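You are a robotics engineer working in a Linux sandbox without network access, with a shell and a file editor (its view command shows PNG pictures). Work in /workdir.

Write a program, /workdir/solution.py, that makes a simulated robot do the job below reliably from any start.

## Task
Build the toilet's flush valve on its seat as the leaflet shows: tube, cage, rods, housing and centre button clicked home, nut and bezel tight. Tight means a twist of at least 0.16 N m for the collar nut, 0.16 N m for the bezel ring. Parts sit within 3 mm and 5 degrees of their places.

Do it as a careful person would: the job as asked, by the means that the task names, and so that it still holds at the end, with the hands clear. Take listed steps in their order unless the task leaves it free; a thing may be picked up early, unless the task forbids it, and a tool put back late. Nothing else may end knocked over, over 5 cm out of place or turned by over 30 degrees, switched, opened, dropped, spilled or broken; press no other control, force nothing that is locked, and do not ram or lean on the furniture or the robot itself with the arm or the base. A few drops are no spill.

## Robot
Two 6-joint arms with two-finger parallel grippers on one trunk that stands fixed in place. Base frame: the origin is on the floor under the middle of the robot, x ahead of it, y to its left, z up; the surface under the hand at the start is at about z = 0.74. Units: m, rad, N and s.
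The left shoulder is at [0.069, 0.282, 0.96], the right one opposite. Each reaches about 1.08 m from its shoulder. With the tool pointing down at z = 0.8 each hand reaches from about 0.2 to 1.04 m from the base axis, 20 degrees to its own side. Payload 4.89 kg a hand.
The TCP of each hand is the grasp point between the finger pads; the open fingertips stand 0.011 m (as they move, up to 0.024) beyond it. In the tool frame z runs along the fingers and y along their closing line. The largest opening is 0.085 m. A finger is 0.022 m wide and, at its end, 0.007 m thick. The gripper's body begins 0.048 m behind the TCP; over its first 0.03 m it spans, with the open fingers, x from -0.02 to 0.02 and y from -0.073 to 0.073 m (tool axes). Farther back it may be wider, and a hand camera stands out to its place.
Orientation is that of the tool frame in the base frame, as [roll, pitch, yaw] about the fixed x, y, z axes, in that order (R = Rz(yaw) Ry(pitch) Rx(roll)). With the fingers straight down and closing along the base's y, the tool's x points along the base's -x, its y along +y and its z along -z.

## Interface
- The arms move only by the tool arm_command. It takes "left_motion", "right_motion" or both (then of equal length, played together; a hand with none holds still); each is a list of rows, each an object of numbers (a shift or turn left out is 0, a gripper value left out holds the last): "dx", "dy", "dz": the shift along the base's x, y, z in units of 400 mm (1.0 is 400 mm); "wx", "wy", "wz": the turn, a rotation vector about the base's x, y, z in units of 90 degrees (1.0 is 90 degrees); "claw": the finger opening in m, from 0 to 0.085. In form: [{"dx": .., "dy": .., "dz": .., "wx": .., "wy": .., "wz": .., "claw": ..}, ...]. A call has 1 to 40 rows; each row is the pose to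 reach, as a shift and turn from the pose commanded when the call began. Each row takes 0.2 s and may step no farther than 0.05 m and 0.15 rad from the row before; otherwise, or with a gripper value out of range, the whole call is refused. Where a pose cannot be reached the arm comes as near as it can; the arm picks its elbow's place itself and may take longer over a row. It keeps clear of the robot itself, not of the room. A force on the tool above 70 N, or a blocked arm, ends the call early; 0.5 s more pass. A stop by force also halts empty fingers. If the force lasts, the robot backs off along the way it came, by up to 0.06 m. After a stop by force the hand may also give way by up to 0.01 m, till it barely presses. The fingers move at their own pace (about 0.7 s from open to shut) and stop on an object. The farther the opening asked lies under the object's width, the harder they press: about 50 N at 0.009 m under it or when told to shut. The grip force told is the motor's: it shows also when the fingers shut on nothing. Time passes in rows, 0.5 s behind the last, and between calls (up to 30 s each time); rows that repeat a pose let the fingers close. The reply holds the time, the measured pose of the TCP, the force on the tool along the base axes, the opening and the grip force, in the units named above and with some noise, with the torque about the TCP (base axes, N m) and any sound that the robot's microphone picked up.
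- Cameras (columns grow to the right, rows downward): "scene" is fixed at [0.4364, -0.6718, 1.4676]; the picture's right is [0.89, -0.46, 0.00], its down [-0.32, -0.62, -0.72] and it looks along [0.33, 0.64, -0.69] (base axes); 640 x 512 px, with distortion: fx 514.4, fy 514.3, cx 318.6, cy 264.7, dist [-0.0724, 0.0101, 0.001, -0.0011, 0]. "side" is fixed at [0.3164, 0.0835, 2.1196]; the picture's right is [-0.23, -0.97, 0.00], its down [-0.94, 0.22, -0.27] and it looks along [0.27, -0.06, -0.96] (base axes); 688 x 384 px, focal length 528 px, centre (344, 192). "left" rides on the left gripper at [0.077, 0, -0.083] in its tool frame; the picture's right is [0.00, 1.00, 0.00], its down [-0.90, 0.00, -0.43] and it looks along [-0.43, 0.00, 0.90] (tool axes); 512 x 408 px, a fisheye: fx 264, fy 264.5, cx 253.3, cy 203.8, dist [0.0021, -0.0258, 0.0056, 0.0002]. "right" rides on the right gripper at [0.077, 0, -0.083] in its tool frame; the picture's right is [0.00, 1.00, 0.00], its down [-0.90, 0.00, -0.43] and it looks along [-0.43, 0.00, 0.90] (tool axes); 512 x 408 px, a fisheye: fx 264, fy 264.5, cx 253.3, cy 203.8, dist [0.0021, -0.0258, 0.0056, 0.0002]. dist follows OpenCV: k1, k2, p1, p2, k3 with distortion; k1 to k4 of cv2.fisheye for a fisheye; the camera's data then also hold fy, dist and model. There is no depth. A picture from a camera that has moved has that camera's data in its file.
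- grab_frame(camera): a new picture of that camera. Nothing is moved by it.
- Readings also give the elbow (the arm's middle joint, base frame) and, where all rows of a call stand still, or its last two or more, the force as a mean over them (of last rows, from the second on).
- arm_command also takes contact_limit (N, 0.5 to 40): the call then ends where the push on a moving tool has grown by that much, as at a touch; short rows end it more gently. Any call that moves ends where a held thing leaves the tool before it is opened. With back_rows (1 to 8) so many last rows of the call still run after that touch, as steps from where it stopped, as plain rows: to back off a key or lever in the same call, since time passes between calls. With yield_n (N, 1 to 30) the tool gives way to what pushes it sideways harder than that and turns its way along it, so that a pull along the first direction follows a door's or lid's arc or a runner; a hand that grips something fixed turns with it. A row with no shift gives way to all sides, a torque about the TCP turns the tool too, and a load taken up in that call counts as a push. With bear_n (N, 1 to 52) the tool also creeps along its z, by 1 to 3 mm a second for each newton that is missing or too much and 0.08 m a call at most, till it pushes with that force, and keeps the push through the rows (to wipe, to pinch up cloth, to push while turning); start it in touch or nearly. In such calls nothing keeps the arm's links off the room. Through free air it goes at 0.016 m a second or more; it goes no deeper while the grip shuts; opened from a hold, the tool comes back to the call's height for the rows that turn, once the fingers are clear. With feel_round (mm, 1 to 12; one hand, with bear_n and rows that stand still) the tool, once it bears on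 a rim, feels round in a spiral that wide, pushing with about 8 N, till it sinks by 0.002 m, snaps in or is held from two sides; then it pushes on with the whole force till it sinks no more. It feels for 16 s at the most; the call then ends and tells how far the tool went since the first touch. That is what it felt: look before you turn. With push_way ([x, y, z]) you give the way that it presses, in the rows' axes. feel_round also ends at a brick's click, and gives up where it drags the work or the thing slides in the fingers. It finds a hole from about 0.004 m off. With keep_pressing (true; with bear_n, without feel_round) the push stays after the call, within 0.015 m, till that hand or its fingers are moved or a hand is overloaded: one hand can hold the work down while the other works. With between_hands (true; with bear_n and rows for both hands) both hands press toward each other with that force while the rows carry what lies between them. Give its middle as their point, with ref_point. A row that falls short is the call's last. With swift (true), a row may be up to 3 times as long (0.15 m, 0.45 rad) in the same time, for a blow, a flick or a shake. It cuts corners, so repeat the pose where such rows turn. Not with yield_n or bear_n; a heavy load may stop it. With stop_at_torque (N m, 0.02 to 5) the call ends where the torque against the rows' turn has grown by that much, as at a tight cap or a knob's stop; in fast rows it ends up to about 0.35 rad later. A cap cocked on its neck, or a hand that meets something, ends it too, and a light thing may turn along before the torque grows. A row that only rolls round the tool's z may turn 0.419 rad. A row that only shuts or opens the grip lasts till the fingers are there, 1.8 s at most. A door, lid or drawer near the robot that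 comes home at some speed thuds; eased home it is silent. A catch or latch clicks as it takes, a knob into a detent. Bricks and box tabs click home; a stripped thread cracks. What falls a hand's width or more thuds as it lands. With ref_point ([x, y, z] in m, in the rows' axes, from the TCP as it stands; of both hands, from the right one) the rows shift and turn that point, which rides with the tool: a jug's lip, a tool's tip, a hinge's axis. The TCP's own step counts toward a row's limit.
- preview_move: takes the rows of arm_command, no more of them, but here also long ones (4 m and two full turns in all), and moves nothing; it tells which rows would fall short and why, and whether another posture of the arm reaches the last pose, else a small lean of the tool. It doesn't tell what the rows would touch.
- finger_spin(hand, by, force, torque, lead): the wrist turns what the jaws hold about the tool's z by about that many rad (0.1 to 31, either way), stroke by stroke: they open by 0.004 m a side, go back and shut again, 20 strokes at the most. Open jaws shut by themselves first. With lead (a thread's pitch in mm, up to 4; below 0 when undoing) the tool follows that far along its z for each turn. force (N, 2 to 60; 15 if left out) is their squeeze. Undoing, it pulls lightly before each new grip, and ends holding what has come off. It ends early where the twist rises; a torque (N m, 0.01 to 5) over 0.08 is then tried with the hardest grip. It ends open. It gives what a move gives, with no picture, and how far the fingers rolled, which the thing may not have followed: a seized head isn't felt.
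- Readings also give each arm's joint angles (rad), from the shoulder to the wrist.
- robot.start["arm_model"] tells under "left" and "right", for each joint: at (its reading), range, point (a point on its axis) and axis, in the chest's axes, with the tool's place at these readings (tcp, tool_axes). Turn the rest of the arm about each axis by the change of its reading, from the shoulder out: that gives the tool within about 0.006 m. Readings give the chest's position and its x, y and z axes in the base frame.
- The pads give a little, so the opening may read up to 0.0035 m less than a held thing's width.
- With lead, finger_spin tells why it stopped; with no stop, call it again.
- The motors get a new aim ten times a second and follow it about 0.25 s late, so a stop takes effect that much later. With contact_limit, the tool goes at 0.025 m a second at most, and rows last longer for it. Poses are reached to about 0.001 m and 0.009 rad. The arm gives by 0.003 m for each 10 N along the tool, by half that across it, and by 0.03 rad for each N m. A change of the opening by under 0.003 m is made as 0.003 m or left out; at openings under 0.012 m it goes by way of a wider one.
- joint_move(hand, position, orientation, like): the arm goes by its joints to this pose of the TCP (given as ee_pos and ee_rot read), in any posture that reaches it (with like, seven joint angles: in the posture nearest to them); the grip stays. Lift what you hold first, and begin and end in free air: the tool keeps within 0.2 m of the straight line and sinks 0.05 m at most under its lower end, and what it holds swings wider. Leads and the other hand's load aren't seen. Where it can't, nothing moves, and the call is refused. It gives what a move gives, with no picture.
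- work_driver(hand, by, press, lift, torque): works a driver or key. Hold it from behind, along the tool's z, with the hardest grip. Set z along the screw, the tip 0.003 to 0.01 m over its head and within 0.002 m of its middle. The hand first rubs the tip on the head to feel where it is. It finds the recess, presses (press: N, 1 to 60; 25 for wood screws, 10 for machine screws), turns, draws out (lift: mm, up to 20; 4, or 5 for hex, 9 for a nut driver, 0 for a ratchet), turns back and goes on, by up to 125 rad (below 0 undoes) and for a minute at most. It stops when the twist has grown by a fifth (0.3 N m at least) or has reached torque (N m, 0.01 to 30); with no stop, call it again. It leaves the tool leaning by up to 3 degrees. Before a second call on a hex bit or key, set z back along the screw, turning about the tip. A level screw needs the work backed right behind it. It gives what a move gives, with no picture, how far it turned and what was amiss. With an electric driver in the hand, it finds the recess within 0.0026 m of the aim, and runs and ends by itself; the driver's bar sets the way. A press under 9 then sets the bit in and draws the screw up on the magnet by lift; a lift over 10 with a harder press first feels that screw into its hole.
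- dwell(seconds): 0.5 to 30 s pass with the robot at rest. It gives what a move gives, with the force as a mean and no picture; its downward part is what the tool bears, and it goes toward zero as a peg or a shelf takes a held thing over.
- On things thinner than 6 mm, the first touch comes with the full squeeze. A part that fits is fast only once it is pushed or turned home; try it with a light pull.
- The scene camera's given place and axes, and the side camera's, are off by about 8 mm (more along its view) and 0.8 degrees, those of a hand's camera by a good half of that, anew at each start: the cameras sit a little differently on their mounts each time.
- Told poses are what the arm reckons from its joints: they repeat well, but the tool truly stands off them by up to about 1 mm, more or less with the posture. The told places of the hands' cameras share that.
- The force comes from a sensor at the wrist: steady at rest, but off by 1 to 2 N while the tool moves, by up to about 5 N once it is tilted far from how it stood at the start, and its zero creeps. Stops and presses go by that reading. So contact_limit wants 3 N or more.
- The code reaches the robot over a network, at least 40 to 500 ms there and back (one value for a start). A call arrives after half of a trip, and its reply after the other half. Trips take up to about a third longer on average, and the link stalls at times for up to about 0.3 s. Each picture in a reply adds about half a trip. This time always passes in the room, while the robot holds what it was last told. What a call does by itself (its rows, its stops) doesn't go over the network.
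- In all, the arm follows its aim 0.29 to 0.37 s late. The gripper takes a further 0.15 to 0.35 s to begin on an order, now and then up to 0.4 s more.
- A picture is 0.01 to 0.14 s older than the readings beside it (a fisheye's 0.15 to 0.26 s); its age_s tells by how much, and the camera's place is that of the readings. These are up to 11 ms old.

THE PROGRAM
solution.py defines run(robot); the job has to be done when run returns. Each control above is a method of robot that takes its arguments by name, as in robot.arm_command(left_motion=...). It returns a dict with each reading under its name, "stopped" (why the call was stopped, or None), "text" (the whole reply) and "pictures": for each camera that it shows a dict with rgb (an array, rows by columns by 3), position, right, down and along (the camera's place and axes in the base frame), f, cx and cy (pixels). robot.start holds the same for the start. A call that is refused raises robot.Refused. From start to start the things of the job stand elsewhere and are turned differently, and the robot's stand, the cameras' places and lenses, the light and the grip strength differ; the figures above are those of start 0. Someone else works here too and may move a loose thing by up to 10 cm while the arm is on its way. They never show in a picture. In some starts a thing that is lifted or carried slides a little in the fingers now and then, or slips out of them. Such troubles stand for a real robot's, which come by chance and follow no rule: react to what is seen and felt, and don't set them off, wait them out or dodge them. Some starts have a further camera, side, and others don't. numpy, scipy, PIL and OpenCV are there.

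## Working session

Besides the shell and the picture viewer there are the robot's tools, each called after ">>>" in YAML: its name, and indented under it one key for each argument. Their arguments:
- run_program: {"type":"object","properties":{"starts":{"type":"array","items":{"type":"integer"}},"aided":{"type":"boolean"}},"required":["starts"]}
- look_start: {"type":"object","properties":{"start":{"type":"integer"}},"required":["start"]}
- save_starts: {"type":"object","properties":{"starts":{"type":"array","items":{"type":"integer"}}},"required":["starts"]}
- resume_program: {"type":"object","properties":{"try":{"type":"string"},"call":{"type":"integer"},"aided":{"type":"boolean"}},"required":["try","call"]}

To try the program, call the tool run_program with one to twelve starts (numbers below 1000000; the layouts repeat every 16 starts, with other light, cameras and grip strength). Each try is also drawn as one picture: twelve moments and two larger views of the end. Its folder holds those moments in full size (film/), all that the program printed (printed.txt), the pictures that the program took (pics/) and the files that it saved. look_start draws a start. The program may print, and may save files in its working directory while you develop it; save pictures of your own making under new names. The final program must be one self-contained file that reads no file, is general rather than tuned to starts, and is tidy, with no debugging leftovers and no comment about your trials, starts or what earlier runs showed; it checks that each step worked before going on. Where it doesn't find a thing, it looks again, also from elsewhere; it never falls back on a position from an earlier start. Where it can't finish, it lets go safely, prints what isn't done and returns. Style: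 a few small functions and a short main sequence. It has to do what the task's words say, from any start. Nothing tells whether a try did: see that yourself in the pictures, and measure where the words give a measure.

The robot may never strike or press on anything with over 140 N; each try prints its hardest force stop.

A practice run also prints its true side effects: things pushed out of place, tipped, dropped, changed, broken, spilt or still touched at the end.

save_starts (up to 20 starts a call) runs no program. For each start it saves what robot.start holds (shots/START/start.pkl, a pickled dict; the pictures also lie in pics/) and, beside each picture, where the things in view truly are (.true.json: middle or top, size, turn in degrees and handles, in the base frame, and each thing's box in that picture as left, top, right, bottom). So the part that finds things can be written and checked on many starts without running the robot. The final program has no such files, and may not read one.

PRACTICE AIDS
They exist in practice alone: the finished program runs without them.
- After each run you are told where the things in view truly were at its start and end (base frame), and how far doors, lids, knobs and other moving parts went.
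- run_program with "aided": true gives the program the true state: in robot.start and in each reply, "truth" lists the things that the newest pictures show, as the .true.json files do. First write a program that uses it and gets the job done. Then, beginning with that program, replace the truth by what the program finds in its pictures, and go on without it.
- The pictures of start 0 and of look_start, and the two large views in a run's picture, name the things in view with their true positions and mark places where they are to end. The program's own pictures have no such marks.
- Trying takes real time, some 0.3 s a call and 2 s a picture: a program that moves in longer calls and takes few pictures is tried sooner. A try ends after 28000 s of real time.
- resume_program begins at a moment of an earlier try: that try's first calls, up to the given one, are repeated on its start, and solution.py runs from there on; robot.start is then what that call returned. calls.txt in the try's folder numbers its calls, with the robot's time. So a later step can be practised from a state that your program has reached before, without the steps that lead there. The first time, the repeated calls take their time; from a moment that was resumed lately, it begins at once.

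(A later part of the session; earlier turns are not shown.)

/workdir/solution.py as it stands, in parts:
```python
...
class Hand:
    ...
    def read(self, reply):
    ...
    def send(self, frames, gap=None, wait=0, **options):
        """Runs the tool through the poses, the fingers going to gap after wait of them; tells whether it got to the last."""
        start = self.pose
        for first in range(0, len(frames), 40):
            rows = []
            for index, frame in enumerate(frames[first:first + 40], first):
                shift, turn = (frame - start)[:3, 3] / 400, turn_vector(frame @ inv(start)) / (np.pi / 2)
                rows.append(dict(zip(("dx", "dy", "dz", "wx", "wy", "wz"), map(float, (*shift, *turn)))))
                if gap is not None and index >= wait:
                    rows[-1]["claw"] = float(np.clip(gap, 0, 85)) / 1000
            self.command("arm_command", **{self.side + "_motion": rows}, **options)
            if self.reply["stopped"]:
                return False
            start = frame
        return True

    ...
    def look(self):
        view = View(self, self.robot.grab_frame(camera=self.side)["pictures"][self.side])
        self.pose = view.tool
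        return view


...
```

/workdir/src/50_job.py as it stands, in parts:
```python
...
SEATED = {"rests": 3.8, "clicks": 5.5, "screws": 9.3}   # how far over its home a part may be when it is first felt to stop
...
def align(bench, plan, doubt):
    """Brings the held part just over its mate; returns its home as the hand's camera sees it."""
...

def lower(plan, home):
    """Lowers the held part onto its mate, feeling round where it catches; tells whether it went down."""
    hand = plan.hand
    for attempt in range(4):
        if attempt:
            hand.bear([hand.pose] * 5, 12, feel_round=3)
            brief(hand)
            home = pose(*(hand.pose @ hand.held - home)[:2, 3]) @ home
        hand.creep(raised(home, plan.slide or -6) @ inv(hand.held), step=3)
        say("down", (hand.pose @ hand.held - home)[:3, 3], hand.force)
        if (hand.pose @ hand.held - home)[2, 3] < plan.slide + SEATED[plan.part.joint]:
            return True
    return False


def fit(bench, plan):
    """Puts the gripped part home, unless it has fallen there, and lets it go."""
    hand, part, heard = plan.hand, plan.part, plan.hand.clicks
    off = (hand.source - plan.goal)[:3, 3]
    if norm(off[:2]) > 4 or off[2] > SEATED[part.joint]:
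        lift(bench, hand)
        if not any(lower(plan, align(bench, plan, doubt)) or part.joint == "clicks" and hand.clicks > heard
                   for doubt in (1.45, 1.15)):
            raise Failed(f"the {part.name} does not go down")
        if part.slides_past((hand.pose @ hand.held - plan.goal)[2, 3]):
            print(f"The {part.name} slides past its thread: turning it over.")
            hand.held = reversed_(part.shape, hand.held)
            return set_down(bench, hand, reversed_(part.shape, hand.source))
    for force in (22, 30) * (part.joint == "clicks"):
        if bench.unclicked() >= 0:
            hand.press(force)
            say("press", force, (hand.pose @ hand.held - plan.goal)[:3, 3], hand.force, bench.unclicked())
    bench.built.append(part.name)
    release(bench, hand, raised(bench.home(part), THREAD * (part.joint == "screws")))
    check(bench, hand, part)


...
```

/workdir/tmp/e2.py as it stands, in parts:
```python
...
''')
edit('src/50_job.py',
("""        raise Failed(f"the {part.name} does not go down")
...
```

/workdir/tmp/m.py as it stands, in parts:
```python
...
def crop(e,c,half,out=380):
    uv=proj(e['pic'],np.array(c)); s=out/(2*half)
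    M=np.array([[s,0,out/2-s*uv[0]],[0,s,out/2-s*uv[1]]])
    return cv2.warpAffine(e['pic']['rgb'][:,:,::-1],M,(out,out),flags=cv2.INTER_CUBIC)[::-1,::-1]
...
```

```bash
cd /workdir && python - <<'E'
p='src/50_job.py'; s=open(p).read()
s=s.replace('''def lower(plan, home):
    """Lowers the held part onto its mate, feeling round where it catches; tells whether it went down."""
    hand = plan.hand
''','''def lower(plan, home, heard):
    """Lowers the held part onto its mate, feeling round where it catches; tells whether it went down or a new click came."""
    hand, joint = plan.hand, plan.part.joint
''')
s=s.replace('''        if (hand.pose @ hand.held - home)[2, 3] < plan.slide + SEATED[plan.part.joint]:
''','''        if (hand.pose @ hand.held - home)[2, 3] < plan.slide + SEATED[joint] or joint == "clicks" and hand.clicks > heard:
''')
s=s.replace('''        if not any(lower(plan, align(bench, plan, doubt)) or part.joint == "clicks" and hand.clicks > heard
                   for doubt in (1.45, 1.15)):
''','''        if not any(lower(plan, align(bench, plan, doubt), heard) for doubt in (1.45, 1.15)):
''')
open(p,'w').write(s)
E
python tmp/mkfinal.py && diff tmp/final_040.py solution.py; python -c "import solution" && cp solution.py tmp/final_047.py
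```

```text
undefined set()
unused {'__init__', 'run', '__add__', '_'}
1595 lines; longest 130 over 130: 0
1328,1329c1328,1331
<     slid = search(view, part.shape, start, {0: (8, 0.8), 2: (10, 1), 4: (0.24, 0.03)}, pivot, others)
<     fits = [refine([view], part.shape, frame, (1, 0.7, 1, 0.004, 0.02, 0), pivot, others) for frame in (start, slid)]
---
>     drop = np.clip(apply(start, part.shape.hull)[:, 2].max() - pivot[2, 3] - 4, 0, 18)     # a long part can slide far down
>     guesses = (start, search(view, part.shape, start, {0: (8, 0.8), 2: (10, 1), 4: (0.24, 0.03)}, pivot, others),
>                search(view, part.shape, raised(start, -drop), {2: (9, 1)}, level(start), others))
>     fits = [refine([view], part.shape, frame, (1, 0.7, 1, 0.004, 0.02, 0), pivot, others) for frame in guesses]
1332,1333c1334,1335
<     stayed, moved = (quality([view], part.shape, frame, others) for frame in fits)
<     new = inv(view.tool) @ fits[int(moved > doubt * stayed + 0.02)]
---
>     stayed, *moved = (quality([view], part.shape, frame, others) for frame in fits)
>     new = inv(view.tool) @ fits[np.argmax([doubt * stayed + 0.02, *moved])]
1383,1385c1385,1387
< def lower(plan, home):
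<     """Lowers the held part onto its mate, feeling round where it catches; tells whether it went down."""
<     hand = plan.hand
---
> def lower(plan, home, heard):
>     """Lowers the held part onto its mate, feeling round where it catches; tells whether it went down or a new click came."""
>     hand, joint = plan.hand, plan.part.joint
1391c1393
<         if (hand.pose @ hand.held - home)[2, 3] < plan.slide + SEATED[plan.part.joint]:
---
>         if (hand.pose @ hand.held - home)[2, 3] < plan.slide + SEATED[joint] or joint == "clicks" and hand.clicks > heard:
1398c1400
<     hand, part = plan.hand, plan.part
---
>     hand, part, heard = plan.hand, plan.part, plan.hand.clicks
1402c1404
<         if not any(lower(plan, align(bench, plan, doubt)) for doubt in (1.45, 1.15)):
---
>         if not any(lower(plan, align(bench, plan, doubt), heard) for doubt in (1.45, 1.15)):
```

>>> run_program:
  starts: [104,105,106,107,108,109,110,111,112,113]

```text
start 104: the program ran to its end; ended at 1230 s after 359 calls; force stops 0; side effects: none; picture: runs/047_start104/film.png
truly, at the start (base frame, m): seal disc middle [0.398, 0.092, 0.752], turned -160.0 degrees; ring float middle [0.412, 0.527, 0.755], turned 48.0 degrees; stop collar middle [0.49, 0.503, 0.748], turned -151.0 degrees; small float middle [0.451, 0.365, 0.756], turned -64.0 degrees; slider weight middle [0.341, 0.267, 0.751], turned -152.0 degrees; top bridge middle [0.55, -0.342, 0.745], turned 75.0 degrees; ring button middle [0.406, -0.09, 0.754], turned -154.0 degrees; overflow tube middle [0.706, 0.247, 0.83], turned -109.0 degrees; valve cage middle [0.424, 0.247, 0.786], turned -91.0 degrees; guide rod middle [0.69, 0.202, 0.787], turned -109.0 degrees; guide rod middle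 [0.676, 0.162, 0.787], turned -109.0 degrees; collar nut middle [0.71, 0.06, 0.746], turned -64.0 degrees; button housing middle [0.503, -0.169, 0.756], turned 80.0 degrees; centre button middle [0.387, -0.203, 0.75], turned 113.0 degrees; bezel ring middle [0.663, -0.068, 0.747], turned -13.0 degrees; parts holder middle [0.692, 0.207, 0.751], turned -109.0 degrees
truly, at the end (base frame, m): seal disc middle [0.52, 0.05, 0.796], turned -159.0 degrees; ring float middle [0.521, 0.051, 0.823], turned -25.0 degrees; stop collar middle [0.521, 0.087, 0.875], turned 104.0 degrees; small float middle [0.52, 0.087, 0.899], turned -154.0 degrees; slider weight middle [0.52, 0.013, 0.878], turned -137.0 degrees; top bridge middle [0.52, 0.05, 0.931], turned 90.0 degrees; ring button middle [0.52, 0.051, 0.98], turned -158.0 degrees; overflow tube middle [0.52, 0.05, 0.878], turned -135.0 degrees; valve cage middle [0.52, 0.05, 0.829], turned -91.0 degrees; guide rod middle [0.519, 0.013, 0.899], turned -29.0 degrees; guide rod middle [0.521, 0.087, 0.899], turned 150.0 degrees; collar nut middle [0.52, 0.05, 0.942], turned -88.0 degrees; button housing middle [0.52, 0.05, 0.966], turned 92.0 degrees; centre button middle [0.52, 0.05, 0.985], turned 27.0 degrees; bezel ring middle [0.52, 0.05, 0.978], turned 7.0 degrees
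The valve is built.

start 105: the program ran to its end; ended at 2048 s after 601 calls; force stops 0; side effects: none; picture: runs/047_start105/film.png
truly, at the start (base frame, m): seal disc middle [0.583, 0.05, 0.752], turned 159.0 degrees; ring float middle [0.805, 0.112, 0.755], turned 37.0 degrees; stop collar middle [0.789, 0.299, 0.748], turned 106.0 degrees; small float middle [0.547, 0.189, 0.756], turned -37.0 degrees; slider weight middle [0.581, 0.25, 0.751], turned -162.0 degrees; top bridge middle [0.674, -0.225, 0.745], turned 101.0 degrees; ring button middle [0.697, -0.348, 0.754], turned -144.0 degrees; overflow tube middle [0.71, 0.244, 0.83], turned -121.0 degrees; valve cage middle [0.863, -0.008, 0.786], turned 112.0 degrees; guide rod middle [0.685, 0.203, 0.787], turned -121.0 degrees; guide rod middle [0.663, 0.167, 0.787], turned -121.0 degrees; collar nut middle [0.582, -0.112, 0.746], turned -26.0 degrees; button housing middle [0.753, -0.187, 0.756], turned -159.0 degrees; centre button middle [0.875, -0.367, 0.75], turned -136.0 degrees; bezel ring middle [0.853, -0.235, 0.747], turned 175.0 degrees; parts holder middle [0.688, 0.208, 0.751], turned -121.0 degrees
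truly, at the end (base frame, m): seal disc middle [0.72, -0.05, 0.796], turned -101.0 degrees; ring float middle [0.72, -0.05, 0.823], turned 122.0 degrees; stop collar middle [0.719, -0.013, 0.875], turned 30.0 degrees; small float middle [0.72, -0.013, 0.899], turned -97.0 degrees; slider weight middle [0.721, -0.087, 0.878], turned -132.0 degrees; top bridge middle [0.72, -0.05, 0.931], turned -90.0 degrees; ring button middle [0.719, -0.051, 0.98], turned -130.0 degrees; overflow tube middle [0.72, -0.05, 0.878], turned -51.0 degrees; valve cage middle [0.72, -0.05, 0.829], turned -90.0 degrees; guide rod middle [0.72, -0.087, 0.899], turned -45.0 degrees; guide rod middle [0.72, -0.013, 0.899], turned 150.0 degrees; collar nut middle [0.72, -0.05, 0.942], turned 3.0 degrees; button housing middle [0.72, -0.05, 0.966], turned -159.0 degrees; centre button middle [0.72, -0.05, 0.985], turned 46.0 degrees; bezel ring middle [0.72, -0.05, 0.978], turned -163.0 degrees
Trying again: the valve cage slipped out of the fingers.
Trying again: the valve cage does not go down.
Trying again: the left hand did not get where it had to.
Trying again: the collar nut slipped out of the fingers.
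Trying again: the centre button slipped out of the fingers.
The valve is built.

start 106: the program ran to its end; ended at 1199 s after 366 calls; force stops 0; side effects: none; picture: runs/047_start106/film.png
truly, at the start (base frame, m): seal disc middle [0.752, -0.117, 0.752], turned -47.0 degrees; ring float middle [0.506, 0.053, 0.755], turned 107.0 degrees; stop collar middle [0.583, 0.141, 0.748], turned 69.0 degrees; small float middle [0.816, 0.081, 0.756], turned -111.0 degrees; slider weight middle [0.525, 0.205, 0.751], turned -83.0 degrees; top bridge middle [0.505, -0.159, 0.745], turned -117.0 degrees; ring button middle [0.64, -0.247, 0.754], turned 33.0 degrees; overflow tube middle [0.696, 0.269, 0.83], turned -85.0 degrees; valve cage middle [0.696, 0.075, 0.786], turned 109.0 degrees; guide rod middle [0.7, 0.221, 0.787], turned -85.0 degrees; guide rod middle [0.704, 0.18, 0.787], turned -85.0 degrees; collar nut middle [0.597, -0.409, 0.746], turned 7.0 degrees; button housing middle [0.643, -0.333, 0.756], turned -32.0 degrees; centre button middle [0.486, -0.299, 0.75], turned -39.0 degrees; bezel ring middle [0.599, -0.543, 0.747], turned 97.0 degrees; parts holder middle [0.7, 0.227, 0.751], turned -85.0 degrees
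truly, at the end (base frame, m): seal disc middle [0.62, -0.1, 0.796], turned -46.0 degrees; ring float middle [0.62, -0.1, 0.823], turned 123.0 degrees; stop collar middle [0.621, -0.063, 0.875], turned 10.0 degrees; small float middle [0.621, -0.063, 0.899], turned -171.0 degrees; slider weight middle [0.62, -0.137, 0.878], turned -50.0 degrees; top bridge middle [0.62, -0.1, 0.931], turned -91.0 degrees; ring button middle [0.62, -0.099, 0.98], turned 45.0 degrees; overflow tube middle [0.62, -0.1, 0.878], turned -123.0 degrees; valve cage middle [0.62, -0.1, 0.829], turned 89.0 degrees; guide rod middle [0.619, -0.137, 0.899], turned 6.0 degrees; guide rod middle [0.621, -0.063, 0.899], turned -105.0 degrees; collar nut middle [0.62, -0.1, 0.942], turned 74.0 degrees; button housing middle [0.62, -0.1, 0.966], turned -20.0 degrees; centre button middle [0.62, -0.1, 0.985], turned -48.0 degrees; bezel ring middle [0.62, -0.1, 0.978], turned 147.0 degrees
The valve is built.

start 107: the program ran to its end; ended at 1455 s after 416 calls; force stops 0; side effects: none; picture: runs/047_start107/film.png
truly, at the start (base frame, m): seal disc middle [0.659, 0.17, 0.752], turned 39.0 degrees; ring float middle [0.422, 0.284, 0.755], turned 50.0 degrees; stop collar middle [0.422, 0.143, 0.748], turned -24.0 degrees; small float middle [0.73, 0.029, 0.756], turned -52.0 degrees; slider weight middle [0.502, 0.11, 0.751], turned 167.0 degrees; top bridge middle [0.486, -0.273, 0.745], turned -108.0 degrees; ring button middle [0.43, -0.445, 0.754], turned 33.0 degrees; overflow tube middle [0.547, 0.286, 0.83], turned -95.0 degrees; valve cage middle [0.695, -0.093, 0.786], turned 5.0 degrees; guide rod middle [0.543, 0.239, 0.787], turned -95.0 degrees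; guide rod middle [0.54, 0.197, 0.787], turned -95.0 degrees; collar nut middle [0.645, -0.228, 0.746], turned -8.0 degrees; button housing middle [0.458, -0.053, 0.756], turned 11.0 degrees; centre button middle [0.393, -0.256, 0.75], turned 18.0 degrees; bezel ring middle [0.738, -0.245, 0.747], turned 171.0 degrees; parts holder middle [0.544, 0.245, 0.751], turned -95.0 degrees
truly, at the end (base frame, m): seal disc middle [0.57, -0.051, 0.796], turned 35.0 degrees; ring float middle [0.569, -0.051, 0.823], turned 60.0 degrees; stop collar middle [0.571, -0.013, 0.875], turned -77.0 degrees; small float middle [0.571, -0.013, 0.899], turned -108.0 degrees; slider weight middle [0.569, -0.087, 0.878], turned -163.0 degrees; top bridge middle [0.57, -0.05, 0.931], turned -91.0 degrees; ring button middle [0.569, -0.051, 0.98], turned 90.0 degrees; overflow tube middle [0.57, -0.051, 0.878], turned -112.0 degrees; valve cage middle [0.57, -0.05, 0.829], turned 89.0 degrees; guide rod middle [0.569, -0.087, 0.899], turned -49.0 degrees; guide rod middle [0.571, -0.013, 0.899], turned -180.0 degrees; collar nut middle [0.57, -0.051, 0.942], turned 151.0 degrees; button housing middle [0.57, -0.051, 0.966], turned -22.0 degrees; centre button middle [0.57, -0.051, 0.985], turned 43.0 degrees; bezel ring middle [0.57, -0.051, 0.978], turned -152.0 degrees; parts holder middle [0.544, 0.245, 0.751], turned -95.0 degrees
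Trying again: the collar nut slipped out of the fingers.
The valve is built.

start 108: the program ran to its end; ended at 1365 s after 398 calls; force stops 0; side effects: none; picture: runs/047_start108/film.png
truly, at the start (base frame, m): seal disc middle [0.816, -0.055, 0.752], turned 158.0 degrees; ring float middle [0.51, -0.11, 0.755], turned -124.0 degrees; stop collar middle [0.592, 0.211, 0.748], turned -54.0 degrees; small float middle [0.786, 0.328, 0.756], turned -50.0 degrees; slider weight middle [0.573, 0.279, 0.751], turned -83.0 degrees; top bridge middle [0.569, -0.004, 0.745], turned -84.0 degrees; ring button middle [0.699, -0.434, 0.754], turned 52.0 degrees; overflow tube middle [0.721, 0.156, 0.83], turned -120.0 degrees; valve cage middle [0.827, 0.178, 0.786], turned -96.0 degrees; guide rod middle [0.697, 0.115, 0.787], turned -120.0 degrees; guide rod middle [0.676, 0.078, 0.787], turned -120.0 degrees; collar nut middle [0.542, -0.344, 0.746], turned 29.0 degrees; button housing middle [0.664, -0.27, 0.756], turned -25.0 degrees; centre button middle [0.572, -0.219, 0.75], turned 106.0 degrees; bezel ring middle [0.791, -0.188, 0.747], turned 32.0 degrees; parts holder middle [0.7, 0.12, 0.751], turned -120.0 degrees
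truly, at the end (base frame, m): seal disc middle [0.67, -0.101, 0.796], turned 172.0 degrees; ring float middle [0.67, -0.1, 0.823], turned 125.0 degrees; stop collar middle [0.669, -0.063, 0.875], turned -104.0 degrees; small float middle [0.669, -0.063, 0.899], turned -129.0 degrees; slider weight middle [0.672, -0.137, 0.878], turned -8.0 degrees; top bridge middle [0.67, -0.1, 0.931], turned -89.0 degrees; ring button middle [0.669, -0.101, 0.98], turned 86.0 degrees; overflow tube middle [0.67, -0.101, 0.878], turned -122.0 degrees; valve cage middle [0.67, -0.1, 0.829], turned -88.0 degrees; guide rod middle [0.671, -0.137, 0.899], turned -72.0 degrees; guide rod middle [0.669, -0.063, 0.899], turned 160.0 degrees; collar nut middle [0.67, -0.101, 0.942], turned 96.0 degrees; button housing middle [0.67, -0.101, 0.966], turned -5.0 degrees; centre button middle [0.67, -0.101, 0.985], turned -56.0 degrees; bezel ring middle [0.67, -0.101, 0.978], turned 46.0 degrees
The valve is built.

start 109: the program ran to its end; ended at 1162 s after 359 calls; force stops 0; side effects: none; picture: runs/047_start109/film.png
truly, at the start (base frame, m): seal disc middle [0.844, 0.236, 0.752], turned -83.0 degrees; ring float middle [0.653, 0.114, 0.755], turned -169.0 degrees; stop collar middle [0.551, 0.335, 0.748], turned -99.0 degrees; small float middle [0.822, 0.358, 0.756], turned 14.0 degrees; slider weight middle [0.828, 0.041, 0.751], turned -105.0 degrees; top bridge middle [0.53, -0.435, 0.745], turned -123.0 degrees; ring button middle [0.799, -0.298, 0.754], turned 61.0 degrees; overflow tube middle [0.614, 0.319, 0.83], turned -65.0 degrees; valve cage middle [0.527, -0.053, 0.786], turned 30.0 degrees; guide rod middle [0.635, 0.276, 0.787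], turned -65.0 degrees; guide rod middle [0.653, 0.238, 0.787], turned -65.0 degrees; collar nut middle [0.775, -0.053, 0.746], turned -100.0 degrees; button housing middle [0.609, -0.303, 0.756], turned -5.0 degrees; centre button middle [0.641, -0.485, 0.75], turned 147.0 degrees; bezel ring middle [0.686, -0.21, 0.747], turned 167.0 degrees; parts holder middle [0.632, 0.281, 0.751], turned -65.0 degrees
truly, at the end (base frame, m): seal disc middle [0.671, -0.05, 0.796], turned -106.0 degrees; ring float middle [0.67, -0.05, 0.823], turned -147.0 degrees; stop collar middle [0.671, -0.013, 0.875], turned 171.0 degrees; small float middle [0.67, -0.013, 0.899], turned -61.0 degrees; slider weight middle [0.67, -0.087, 0.878], turned -15.0 degrees; top bridge middle [0.67, -0.05, 0.931], turned -91.0 degrees; ring button middle [0.67, -0.05, 0.98], turned 76.0 degrees; overflow tube middle [0.671, -0.05, 0.878], turned -99.0 degrees; valve cage middle [0.67, -0.05, 0.829], turned 90.0 degrees; guide rod middle [0.67, -0.087, 0.899], turned 17.0 degrees; guide rod middle [0.67, -0.013, 0.899], turned 169.0 degrees; collar nut middle [0.671, -0.05, 0.942], turned -25.0 degrees; button housing middle [0.671, -0.05, 0.966], turned 9.0 degrees; centre button middle [0.671, -0.05, 0.985], turned -62.0 degrees; bezel ring middle [0.671, -0.05, 0.978], turned -173.0 degrees; parts holder middle [0.632, 0.281, 0.751], turned -65.0 degrees
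The valve is built.

start 110: the program ran to its end; ended at 1248 s after 365 calls; force stops 0; side effects: none; picture: runs/047_start110/film.png
truly, at the start (base frame, m): seal disc middle [0.575, 0.012, 0.752], turned -89.0 degrees; ring float middle [0.613, 0.17, 0.755], turned 58.0 degrees; stop collar middle [0.646, 0.002, 0.748], turned 145.0 degrees; small float middle [0.626, 0.322, 0.756], turned 14.0 degrees; slider weight middle [0.657, 0.257, 0.751], turned -59.0 degrees; top bridge middle [0.8, -0.146, 0.745], turned -1.0 degrees; ring button middle [0.743, -0.265, 0.754], turned -81.0 degrees; overflow tube middle [0.74, 0.289, 0.83], turned -70.0 degrees; valve cage middle [0.893, 0.28, 0.786], turned -115.0 degrees; guide rod middle [0.757, 0.244, 0.787], turned -70.0 degrees; guide rod middle [0.772, 0.205, 0.787], turned -70.0 degrees; collar nut middle [0.574, -0.231, 0.746], turned -40.0 degrees; button housing middle [0.658, -0.136, 0.756], turned 180.0 degrees; centre button middle [0.642, -0.322, 0.75], turned -118.0 degrees; bezel ring middle [0.838, 0.026, 0.747], turned -46.0 degrees; parts holder middle [0.755, 0.25, 0.751], turned -70.0 degrees
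truly, at the end (base frame, m): seal disc middle [0.72, 0.0, 0.796], turned -81.0 degrees; ring float middle [0.72, 0.0, 0.823], turned 76.0 degrees; stop collar middle [0.721, 0.037, 0.875], turned 71.0 degrees; small float middle [0.72, 0.037, 0.899], turned -61.0 degrees; slider weight middle [0.719, -0.037, 0.878], turned 15.0 degrees; top bridge middle [0.72, 0.0, 0.931], turned 89.0 degrees; ring button middle [0.719, 0.0, 0.98], turned -50.0 degrees; overflow tube middle [0.72, 0.0, 0.878], turned -101.0 degrees; valve cage middle [0.72, 0.0, 0.829], turned -92.0 degrees; guide rod middle [0.719, -0.037, 0.899], turned 23.0 degrees; guide rod middle [0.721, 0.037, 0.899], turned -105.0 degrees; collar nut middle [0.72, 0.0, 0.942], turned 18.0 degrees; button housing middle [0.72, 0.0, 0.966], turned 177.0 degrees; centre button middle [0.72, 0.0, 0.985], turned -66.0 degrees; bezel ring middle [0.72, 0.0, 0.978], turned -59.0 degrees
The valve is built.

start 111: the program ran to its end; ended at 1210 s after 363 calls; force stops 0; side effects: none; picture: runs/047_start111/film.png
truly, at the start (base frame, m): seal disc middle [0.444, 0.18, 0.752], turned -158.0 degrees; ring float middle [0.529, 0.339, 0.755], turned -20.0 degrees; stop collar middle [0.498, 0.028, 0.748], turned -39.0 degrees; small float middle [0.544, 0.237, 0.756], turned -165.0 degrees; slider weight middle [0.528, 0.132, 0.751], turned 84.0 degrees; top bridge middle [0.741, -0.073, 0.745], turned -114.0 degrees; ring button middle [0.482, -0.3, 0.754], turned 167.0 degrees; overflow tube middle [0.702, 0.315, 0.83], turned -109.0 degrees; valve cage middle [0.724, 0.101, 0.786], turned 177.0 degrees; guide rod middle [0.686, 0.27, 0.787], turned -109.0 degrees; guide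 rod middle [0.672, 0.23, 0.787], turned -109.0 degrees; collar nut middle [0.415, -0.181, 0.746], turned 146.0 degrees; button housing middle [0.623, -0.164, 0.756], turned -112.0 degrees; centre button middle [0.438, -0.009, 0.75], turned 51.0 degrees; bezel ring middle [0.505, -0.205, 0.747], turned 13.0 degrees; parts holder middle [0.688, 0.275, 0.751], turned -109.0 degrees
truly, at the end (base frame, m): seal disc middle [0.57, 0.0, 0.796], turned -160.0 degrees; ring float middle [0.57, 0.0, 0.823], turned 7.0 degrees; stop collar middle [0.57, 0.037, 0.875], turned -53.0 degrees; small float middle [0.57, 0.038, 0.899], turned 120.0 degrees; slider weight middle [0.57, -0.037, 0.878], turned 114.0 degrees; top bridge middle [0.57, 0.0, 0.931], turned -90.0 degrees; ring button middle [0.57, 0.0, 0.98], turned -168.0 degrees; overflow tube middle [0.57, 0.0, 0.878], turned -126.0 degrees; valve cage middle [0.57, 0.0, 0.829], turned 90.0 degrees; guide rod middle [0.57, -0.037, 0.899], turned -29.0 degrees; guide rod middle [0.57, 0.037, 0.899], turned 151.0 degrees; collar nut middle [0.57, 0.0, 0.942], turned -166.0 degrees; button housing middle [0.57, 0.0, 0.966], turned -98.0 degrees; centre button middle [0.57, 0.0, 0.985], turned 44.0 degrees; bezel ring middle [0.57, 0.0, 0.978], turned 36.0 degrees
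The valve is built.

start 112: the program ran to its end; ended at 1305 s after 392 calls; force stops 0; side effects: none; picture: runs/047_start112/film.png
truly, at the start (base frame, m): seal disc middle [0.607, 0.266, 0.752], turned -152.0 degrees; ring float middle [0.705, 0.381, 0.755], turned -63.0 degrees; stop collar middle [0.716, 0.216, 0.748], turned -1.0 degrees; small float middle [0.727, 0.297, 0.756], turned -145.0 degrees; slider weight middle [0.921, -0.013, 0.751], turned -13.0 degrees; top bridge middle [0.654, -0.363, 0.745], turned -90.0 degrees; ring button middle [0.699, -0.199, 0.754], turned -159.0 degrees; overflow tube middle [0.854, 0.23, 0.83], turned -118.0 degrees; valve cage middle [0.592, -0.041, 0.786], turned -168.0 degrees; guide rod middle [0.832, 0.188, 0.787], turned -118.0 degrees; guide rod middle [0.812, 0.151, 0.787], turned -118.0 degrees; collar nut middle [0.556, -0.288, 0.746], turned 149.0 degrees; button housing middle [0.906, -0.25, 0.756], turned 161.0 degrees; centre button middle [0.928, -0.168, 0.75], turned 60.0 degrees; bezel ring middle [0.849, -0.133, 0.747], turned 38.0 degrees; parts holder middle [0.835, 0.193, 0.751], turned -118.0 degrees
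truly, at the end (base frame, m): seal disc middle [0.719, -0.051, 0.796], turned -173.0 degrees; ring float middle [0.719, -0.05, 0.823], turned -38.0 degrees; stop collar middle [0.72, -0.013, 0.875], turned -76.0 degrees; small float middle [0.72, -0.013, 0.899], turned 140.0 degrees; slider weight middle [0.72, -0.087, 0.878], turned 73.0 degrees; top bridge middle [0.72, -0.05, 0.931], turned 90.0 degrees; ring button middle [0.72, -0.051, 0.98], turned -159.0 degrees; overflow tube middle [0.719, -0.051, 0.878], turned -144.0 degrees; valve cage middle [0.72, -0.05, 0.829], turned -90.0 degrees; guide rod middle [0.72, -0.087, 0.899], turned -30.0 degrees; guide rod middle [0.72, -0.013, 0.899], turned 150.0 degrees; collar nut middle [0.719, -0.051, 0.942], turned -150.0 degrees; button housing middle [0.719, -0.051, 0.966], turned 176.0 degrees; centre button middle [0.719, -0.051, 0.985], turned 132.0 degrees; bezel ring middle [0.719, -0.051, 0.978], turned 47.0 degrees
Trying again: the slider weight is not where it was.
The valve is built.

start 113: the program ran to its end; ended at 1428 s after 418 calls; force stops 0; side effects: none; picture: runs/047_start113/film.png
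truly, at the start (base frame, m): seal disc middle [0.469, 0.324, 0.752], turned 92.0 degrees; ring float middle [0.659, 0.191, 0.755], turned -168.0 degrees; stop collar middle [0.85, 0.345, 0.748], turned 127.0 degrees; small float middle [0.673, 0.292, 0.756], turned 114.0 degrees; slider weight middle [0.488, 0.445, 0.751], turned -157.0 degrees; top bridge middle [0.502, -0.018, 0.745], turned 137.0 degrees; ring button middle [0.422, -0.248, 0.754], turned 174.0 degrees; overflow tube middle [0.582, 0.476, 0.83], turned -74.0 degrees; valve cage middle [0.569, 0.296, 0.786], turned -89.0 degrees; guide rod middle [0.595, 0.43, 0.787], turned -74.0 degrees; guide rod middle [0.607, 0.39, 0.787], turned -74.0 degrees; collar nut middle [0.45, 0.206, 0.746], turned -108.0 degrees; button housing middle [0.663, 0.093, 0.756], turned 82.0 degrees; centre button middle [0.4, -0.041, 0.75], turned -23.0 degrees; bezel ring middle [0.571, -0.124, 0.747], turned -161.0 degrees; parts holder middle [0.593, 0.436, 0.751], turned -74.0 degrees
truly, at the end (base frame, m): seal disc middle [0.57, 0.099, 0.796], turned 36.0 degrees; ring float middle [0.569, 0.099, 0.823], turned 137.0 degrees; stop collar middle [0.569, 0.137, 0.875], turned 51.0 degrees; small float middle [0.568, 0.137, 0.899], turned 37.0 degrees; slider weight middle [0.571, 0.063, 0.878], turned -102.0 degrees; top bridge middle [0.57, 0.1, 0.931], turned 92.0 degrees; ring button middle [0.57, 0.099, 0.98], turned -158.0 degrees; overflow tube middle [0.57, 0.099, 0.878], turned -102.0 degrees; valve cage middle [0.57, 0.1, 0.829], turned -88.0 degrees; guide rod middle [0.571, 0.063, 0.899], turned -1.0 degrees; guide rod middle [0.569, 0.137, 0.899], turned 149.0 degrees; collar nut middle [0.57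, 0.099, 0.942], turned -126.0 degrees; button housing middle [0.57, 0.099, 0.966], turned -55.0 degrees; centre button middle [0.57, 0.099, 0.985], turned -47.0 degrees; bezel ring middle [0.57, 0.099, 0.978], turned -139.0 degrees; parts holder middle [0.593, 0.436, 0.751], turned -74.0 degrees
Trying again: the seal disc is not where it was.
The valve is built.
```

```bash
cd /workdir
python - <<'E'
from PIL import Image, ImageDraw
W=Image.new('RGB',(1920,5*300))
for k,s in enumerate(range(104,114)):
    im=Image.open(f'runs/047_start{s}/film.png').convert('RGB'); im=im.crop((0,600,1280,1000)).resize((960,300))
    ImageDraw.Draw(im).text((4,4),str(s),fill='yellow'); W.paste(im,(960*(k%2),300*(k//2)))
W.save('tmp/ends.png')
E
sed -n 85,290p runs/047_start105/calls.txt | sed 's/arm_command/a/; s/grab_frame/G/' | tr '\n' ';'; echo; ls runs/047_start105/pics | grep png | sed -n 30,125p | tr '\n' ' '
```

```text
85 274.2 s a;86 276.8 s a;87 283.0 s a;88 283.1 s G;89 285.5 s a;90 285.6 s G;91 287.4 s a;92 296.2 s a;93 303.9 s a;94 305.5 s a;95 307.8 s a;96 314.2 s a;97 314.3 s G;98 319.9 s a;99 321.4 s a;100 324.0 s a;101 325.9 s a;102 333.5 s a;103 333.6 s G;104 337.0 s a;105 337.1 s G;106 340.7 s a;107 340.8 s G;108 345.2 s a;109 345.3 s G;110 348.7 s a;111 348.8 s G;112 352.2 s a;113 352.3 s G;114 356.9 s a;115 362.4 s a;116 362.5 s G;117 365.9 s a;118 366.0 s G;119 369.6 s a;120 369.7 s G;121 374.1 s a;122 374.2 s G;123 377.6 s a;124 377.7 s G;125 381.1 s a;126 381.2 s G;127 417.6 s a;128 425.6 s a;129 425.7 s G;130 431.5 s a;131 433.3 s a;132 435.9 s a;133 444.9 s a;134 447.5 s a;135 447.6 s G;136 449.6 s a;137 452.7 s a;138 454.2 s a;139 456.6 s a;140 465.5 s a;141 469.9 s a;142 477.8 s a;143 477.9 s G;144 483.5 s a;145 485.3 s a;146 487.8 s a;147 497.0 s a;148 500.0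 s a;149 500.0 s G;150 502.5 s a;151 502.6 s G;152 504.5 s a;153 513.2 s a;154 522.3 s a;155 539.9 s a;156 541.4 s a;157 558.8 s a;158 560.4 s a;159 577.7 s a;160 579.0 s a;161 584.7 s a;162 584.7 s G;163 587.2 s a;164 587.2 s G;165 589.1 s a;166 597.8 s a;167 606.6 s a;168 608.0 s a;169 625.4 s a;170 626.8 s a;171 644.1 s a;172 645.7 s a;173 663.1 s a;174 664.6 s a;175 673.7 s a;176 678.0 s a;177 678.1 s G;178 680.1 s a;179 683.2 s a;180 684.7 s a;181 687.1 s a;182 694.5 s a;183 694.5 s G;184 697.9 s a;185 698.0 s G;186 701.6 s a;187 701.7 s G;188 706.1 s a;189 706.2 s G;190 709.8 s a;191 709.8 s G;192 713.2 s a;193 713.3 s G;194 718.1 s a;195 723.8 s a;196 723.9 s G;197 727.3 s a;198 727.4 s G;199 730.8 s a;200 730.9 s G;201 735.2 s a;202 735.3 s G;203 738.7 s a;204 738.8 s G;205 742.2 s a;206 742.3 s G;207 776.7 s a;208 784.0 s a;209 789.8 s a;210 789.9 s G;211 795.4 s a;212 797.0 s a;213 799.6 s a;214 808.2 s a;215 810.7 s a;216 819.4 s a;217 819.5 s G;218 821.5 s a;219 824.6 s a;220 826.0 s a;221 828.3 s a;222 836.3 s a;223 836.5 s G;224 839.9 s a;225 840.0 s G;226 843.4 s a;227 843.5 s G;228 847.9 s a;229 847.9 s G;230 851.3 s a;231 851.4 s G;232 854.8 s a;233 854.9 s G;234 859.5 s a;235 864.7 s a;236 864.9 s G;237 868.3 s a;238 868.4 s G;239 872.0 s a;240 872.1 s G;241 876.5 s a;242 876.6 s G;243 880.2 s a;244 880.4 s G;245 883.8 s a;246 883.9 s G;247 922.7 s a;248 924.6 s a;249 930.5 s a;250 930.6 s G;251 936.2 s a;252 938.0 s a;253 940.5 s a;254 949.7 s a;255 953.0 s a;256 953.1 s G;257 955.6 s a;258 955.7 s G;259 957.5 s a;260 966.3 s a;261 975.0 s a;262 976.8 s a;263 979.5 s a;264 982.8 s a;265 984.3 s a;266 986.6 s a;267 991.3 s a;268 995.6 s a;269 997.5 s a;270 1000.7 s a;271 1002.0 s a;272 1006.5 s a;273 1010.8 s a;274 1012.6 s a;275 1016.7 s a;276 1018.1 s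 a;277 1025.5 s a;278 1032.7 s a;279 1032.7 s G;280 1038.0 s a;281 1039.5 s a;282 1042.1 s a;283 1049.1 s a;284 1049.2 s G;285 1051.5 s a;286 1051.6 s G;287 1053.4 s a;288 1056.3 s a;289 1059.4 s a;290 1060.9 s a;
081_left.png 088_left.png 094_left.png 096_left.png 107_left.png 113_left.png 115_left.png 123_left.png 130_left.png 132_left.png 135_left.png 137_left.png 139_left.png 141_left.png 145_right.png 147_right.png 149_right.png 151_right.png 153_right.png 155_right.png 159_right.png 166_right.png 175_left.png 182_left.png 184_left.png 197_left.png 199_left.png 214_left.png 220_left.png 222_left.png 225_left.png 227_left.png 229_left.png 231_left.png 234_right.png 236_right.png 238_right.png 241_right.png 243_right.png 245_right.png 250_left.png 258_left.png 264_left.png 266_left.png 268_left.png 270_left.png 272_left.png 274_left.png 278_right.png 280_right.png 282_right.png 284_right.png 286_right.png 288_right.png 293_right.png 299_right.png 301_right.png 324_left.png 329_left.png 331_left.png 338_left.png 343_left.png 346_left.png 356_right.png 361_right.png 363_right.png 371_left.png 376_left.png 378_left.png 385_left.png 390_left.png 392_left.png 399_right.png 406_right.png 408_right.png 414_right.png 421_left.png 423_left.png 425_left.png 427_left.png 429_left.png 431_left.png 435_right.png 437_right.png 439_right.png 441_right.png 443_right.png 445_right.png 449_left.png 455_left.png 457_left.png 503_right.png 508_right.png 510_right.png 518_right.png 523_right.png 
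```

View /workdir/tmp/ends.png

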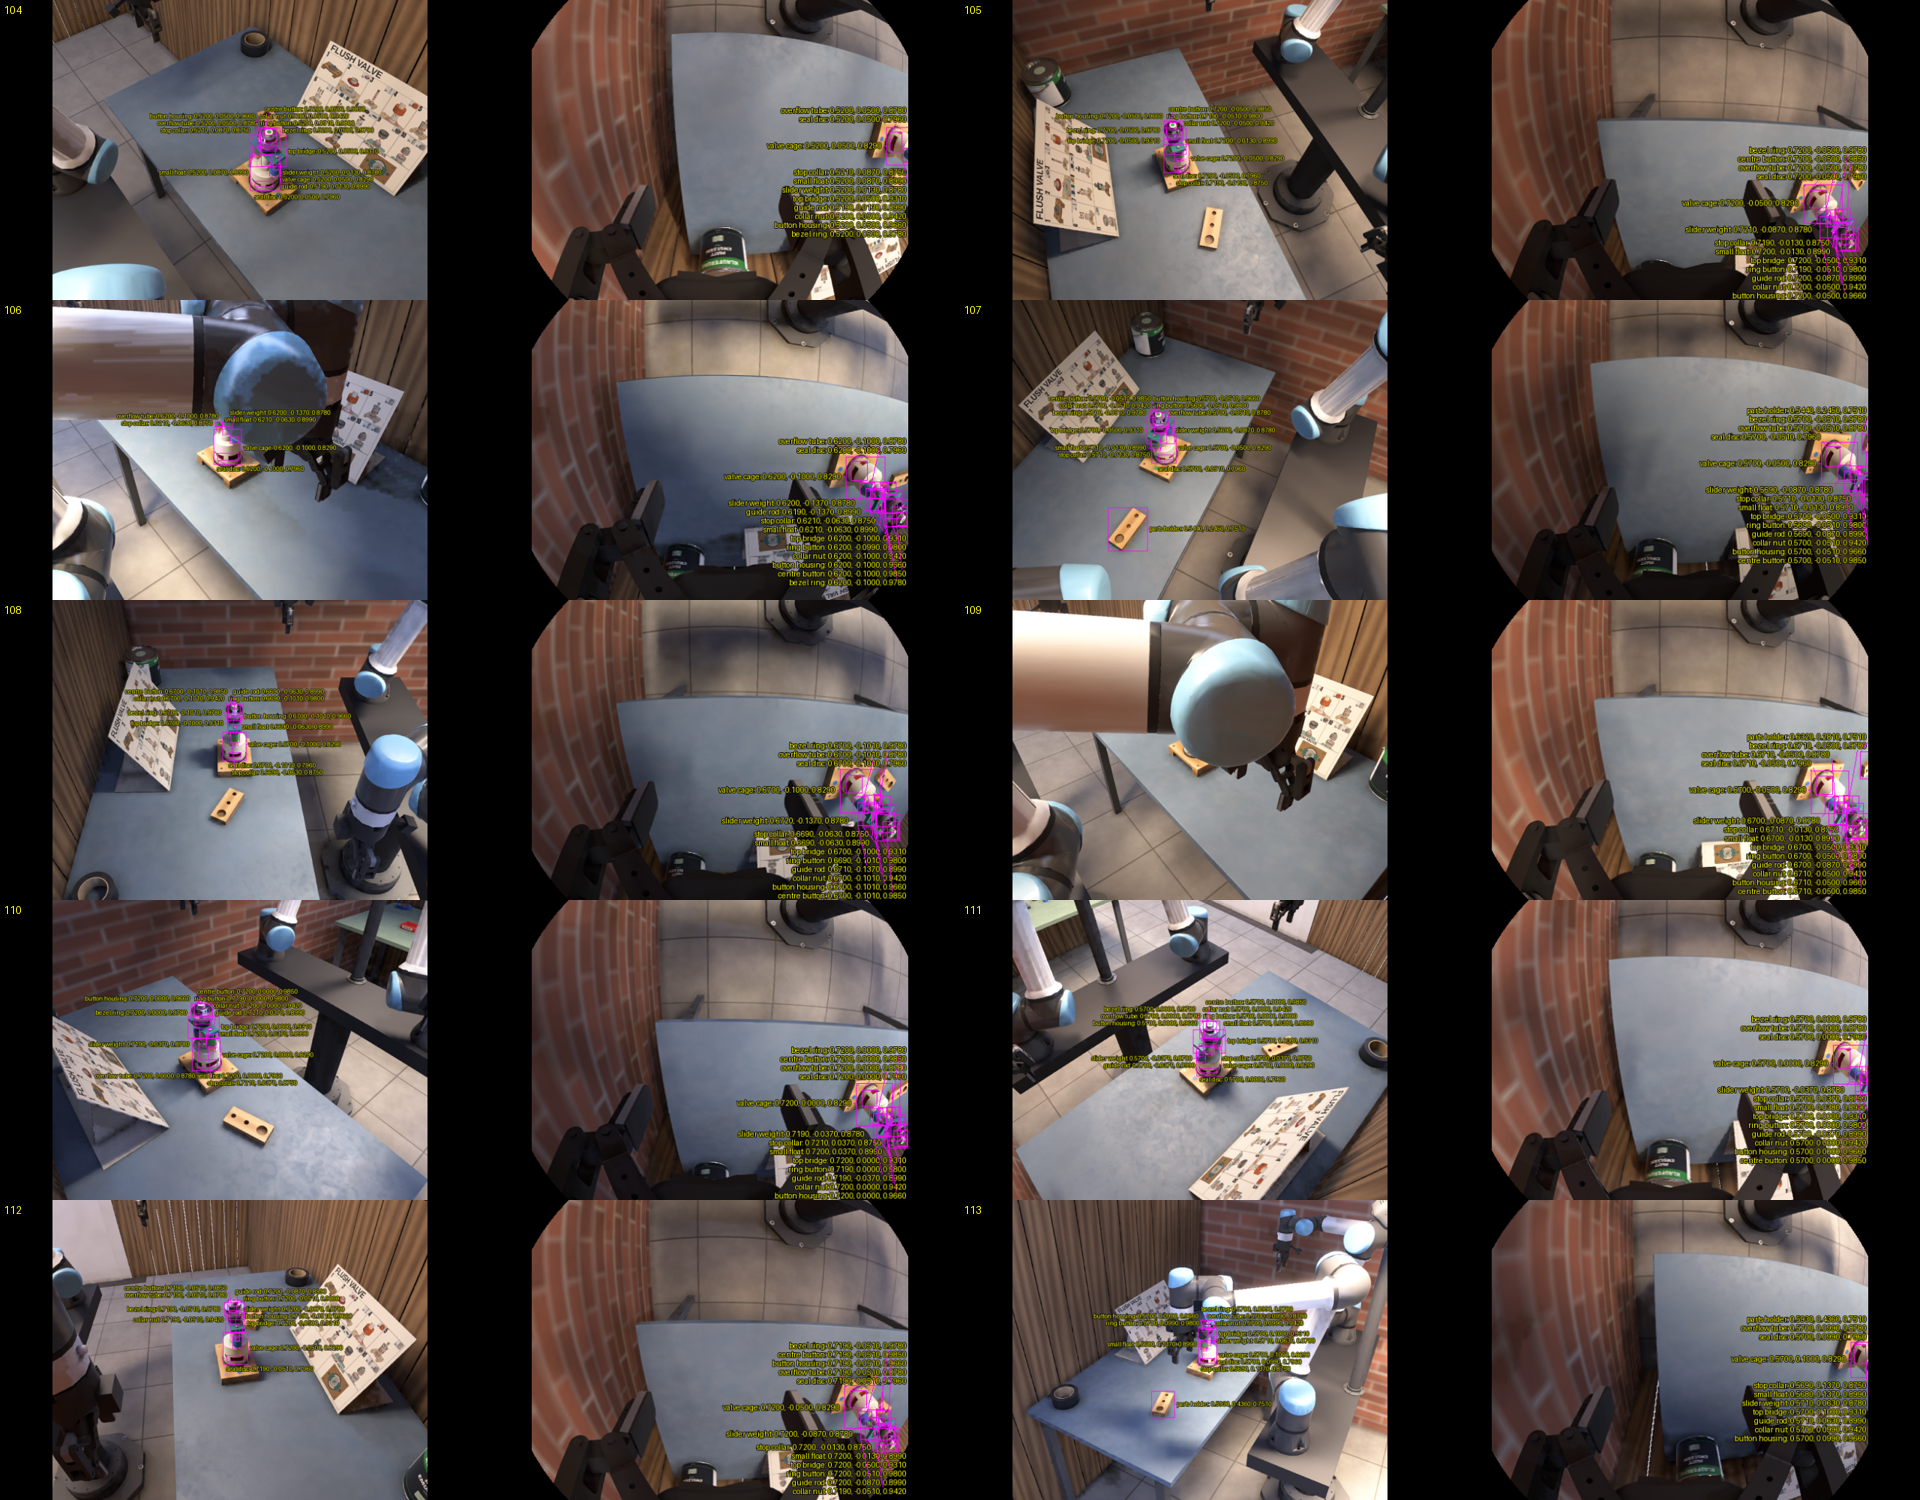

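View /workdir/runs/047_start105/film.png

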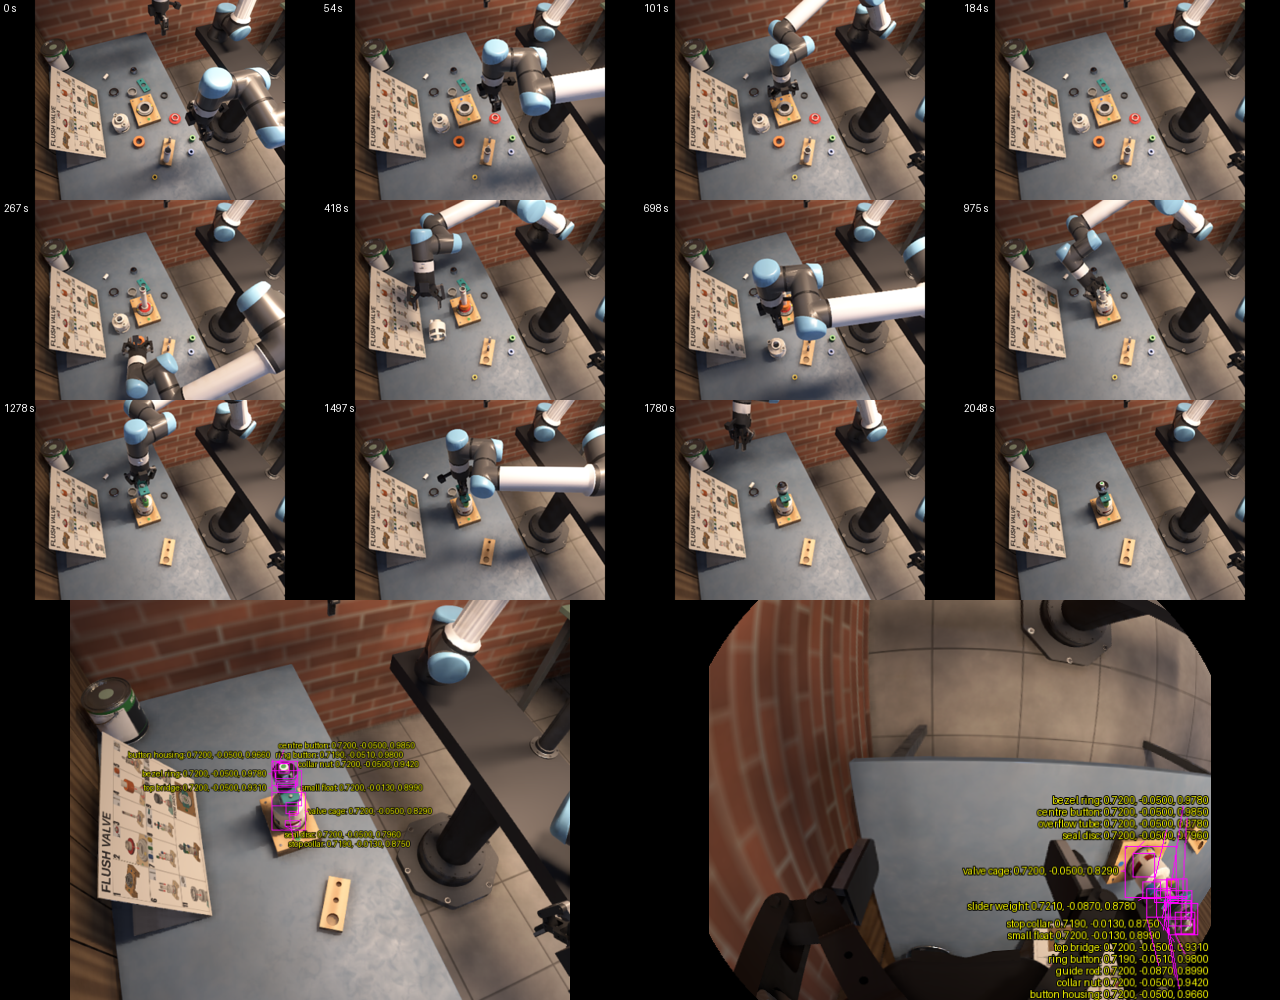

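```bash
cd /workdir && cmp solution.py tmp/final_047.py && echo same && python -m py_compile solution.py && wc -l solution.py && grep -nE "open\(|pickle|truth|np\.load|imread|imwrite|\.save\(" solution.py | head; grep -niE "start [0-9]|trial|earlier run|debug" solution.py | head; ls -d runs/047_*
```

```text
same
1594 solution.py
runs/047_start104
runs/047_start105
runs/047_start106
runs/047_start107
runs/047_start108
runs/047_start109
runs/047_start110
runs/047_start111
runs/047_start112
runs/047_start113
```

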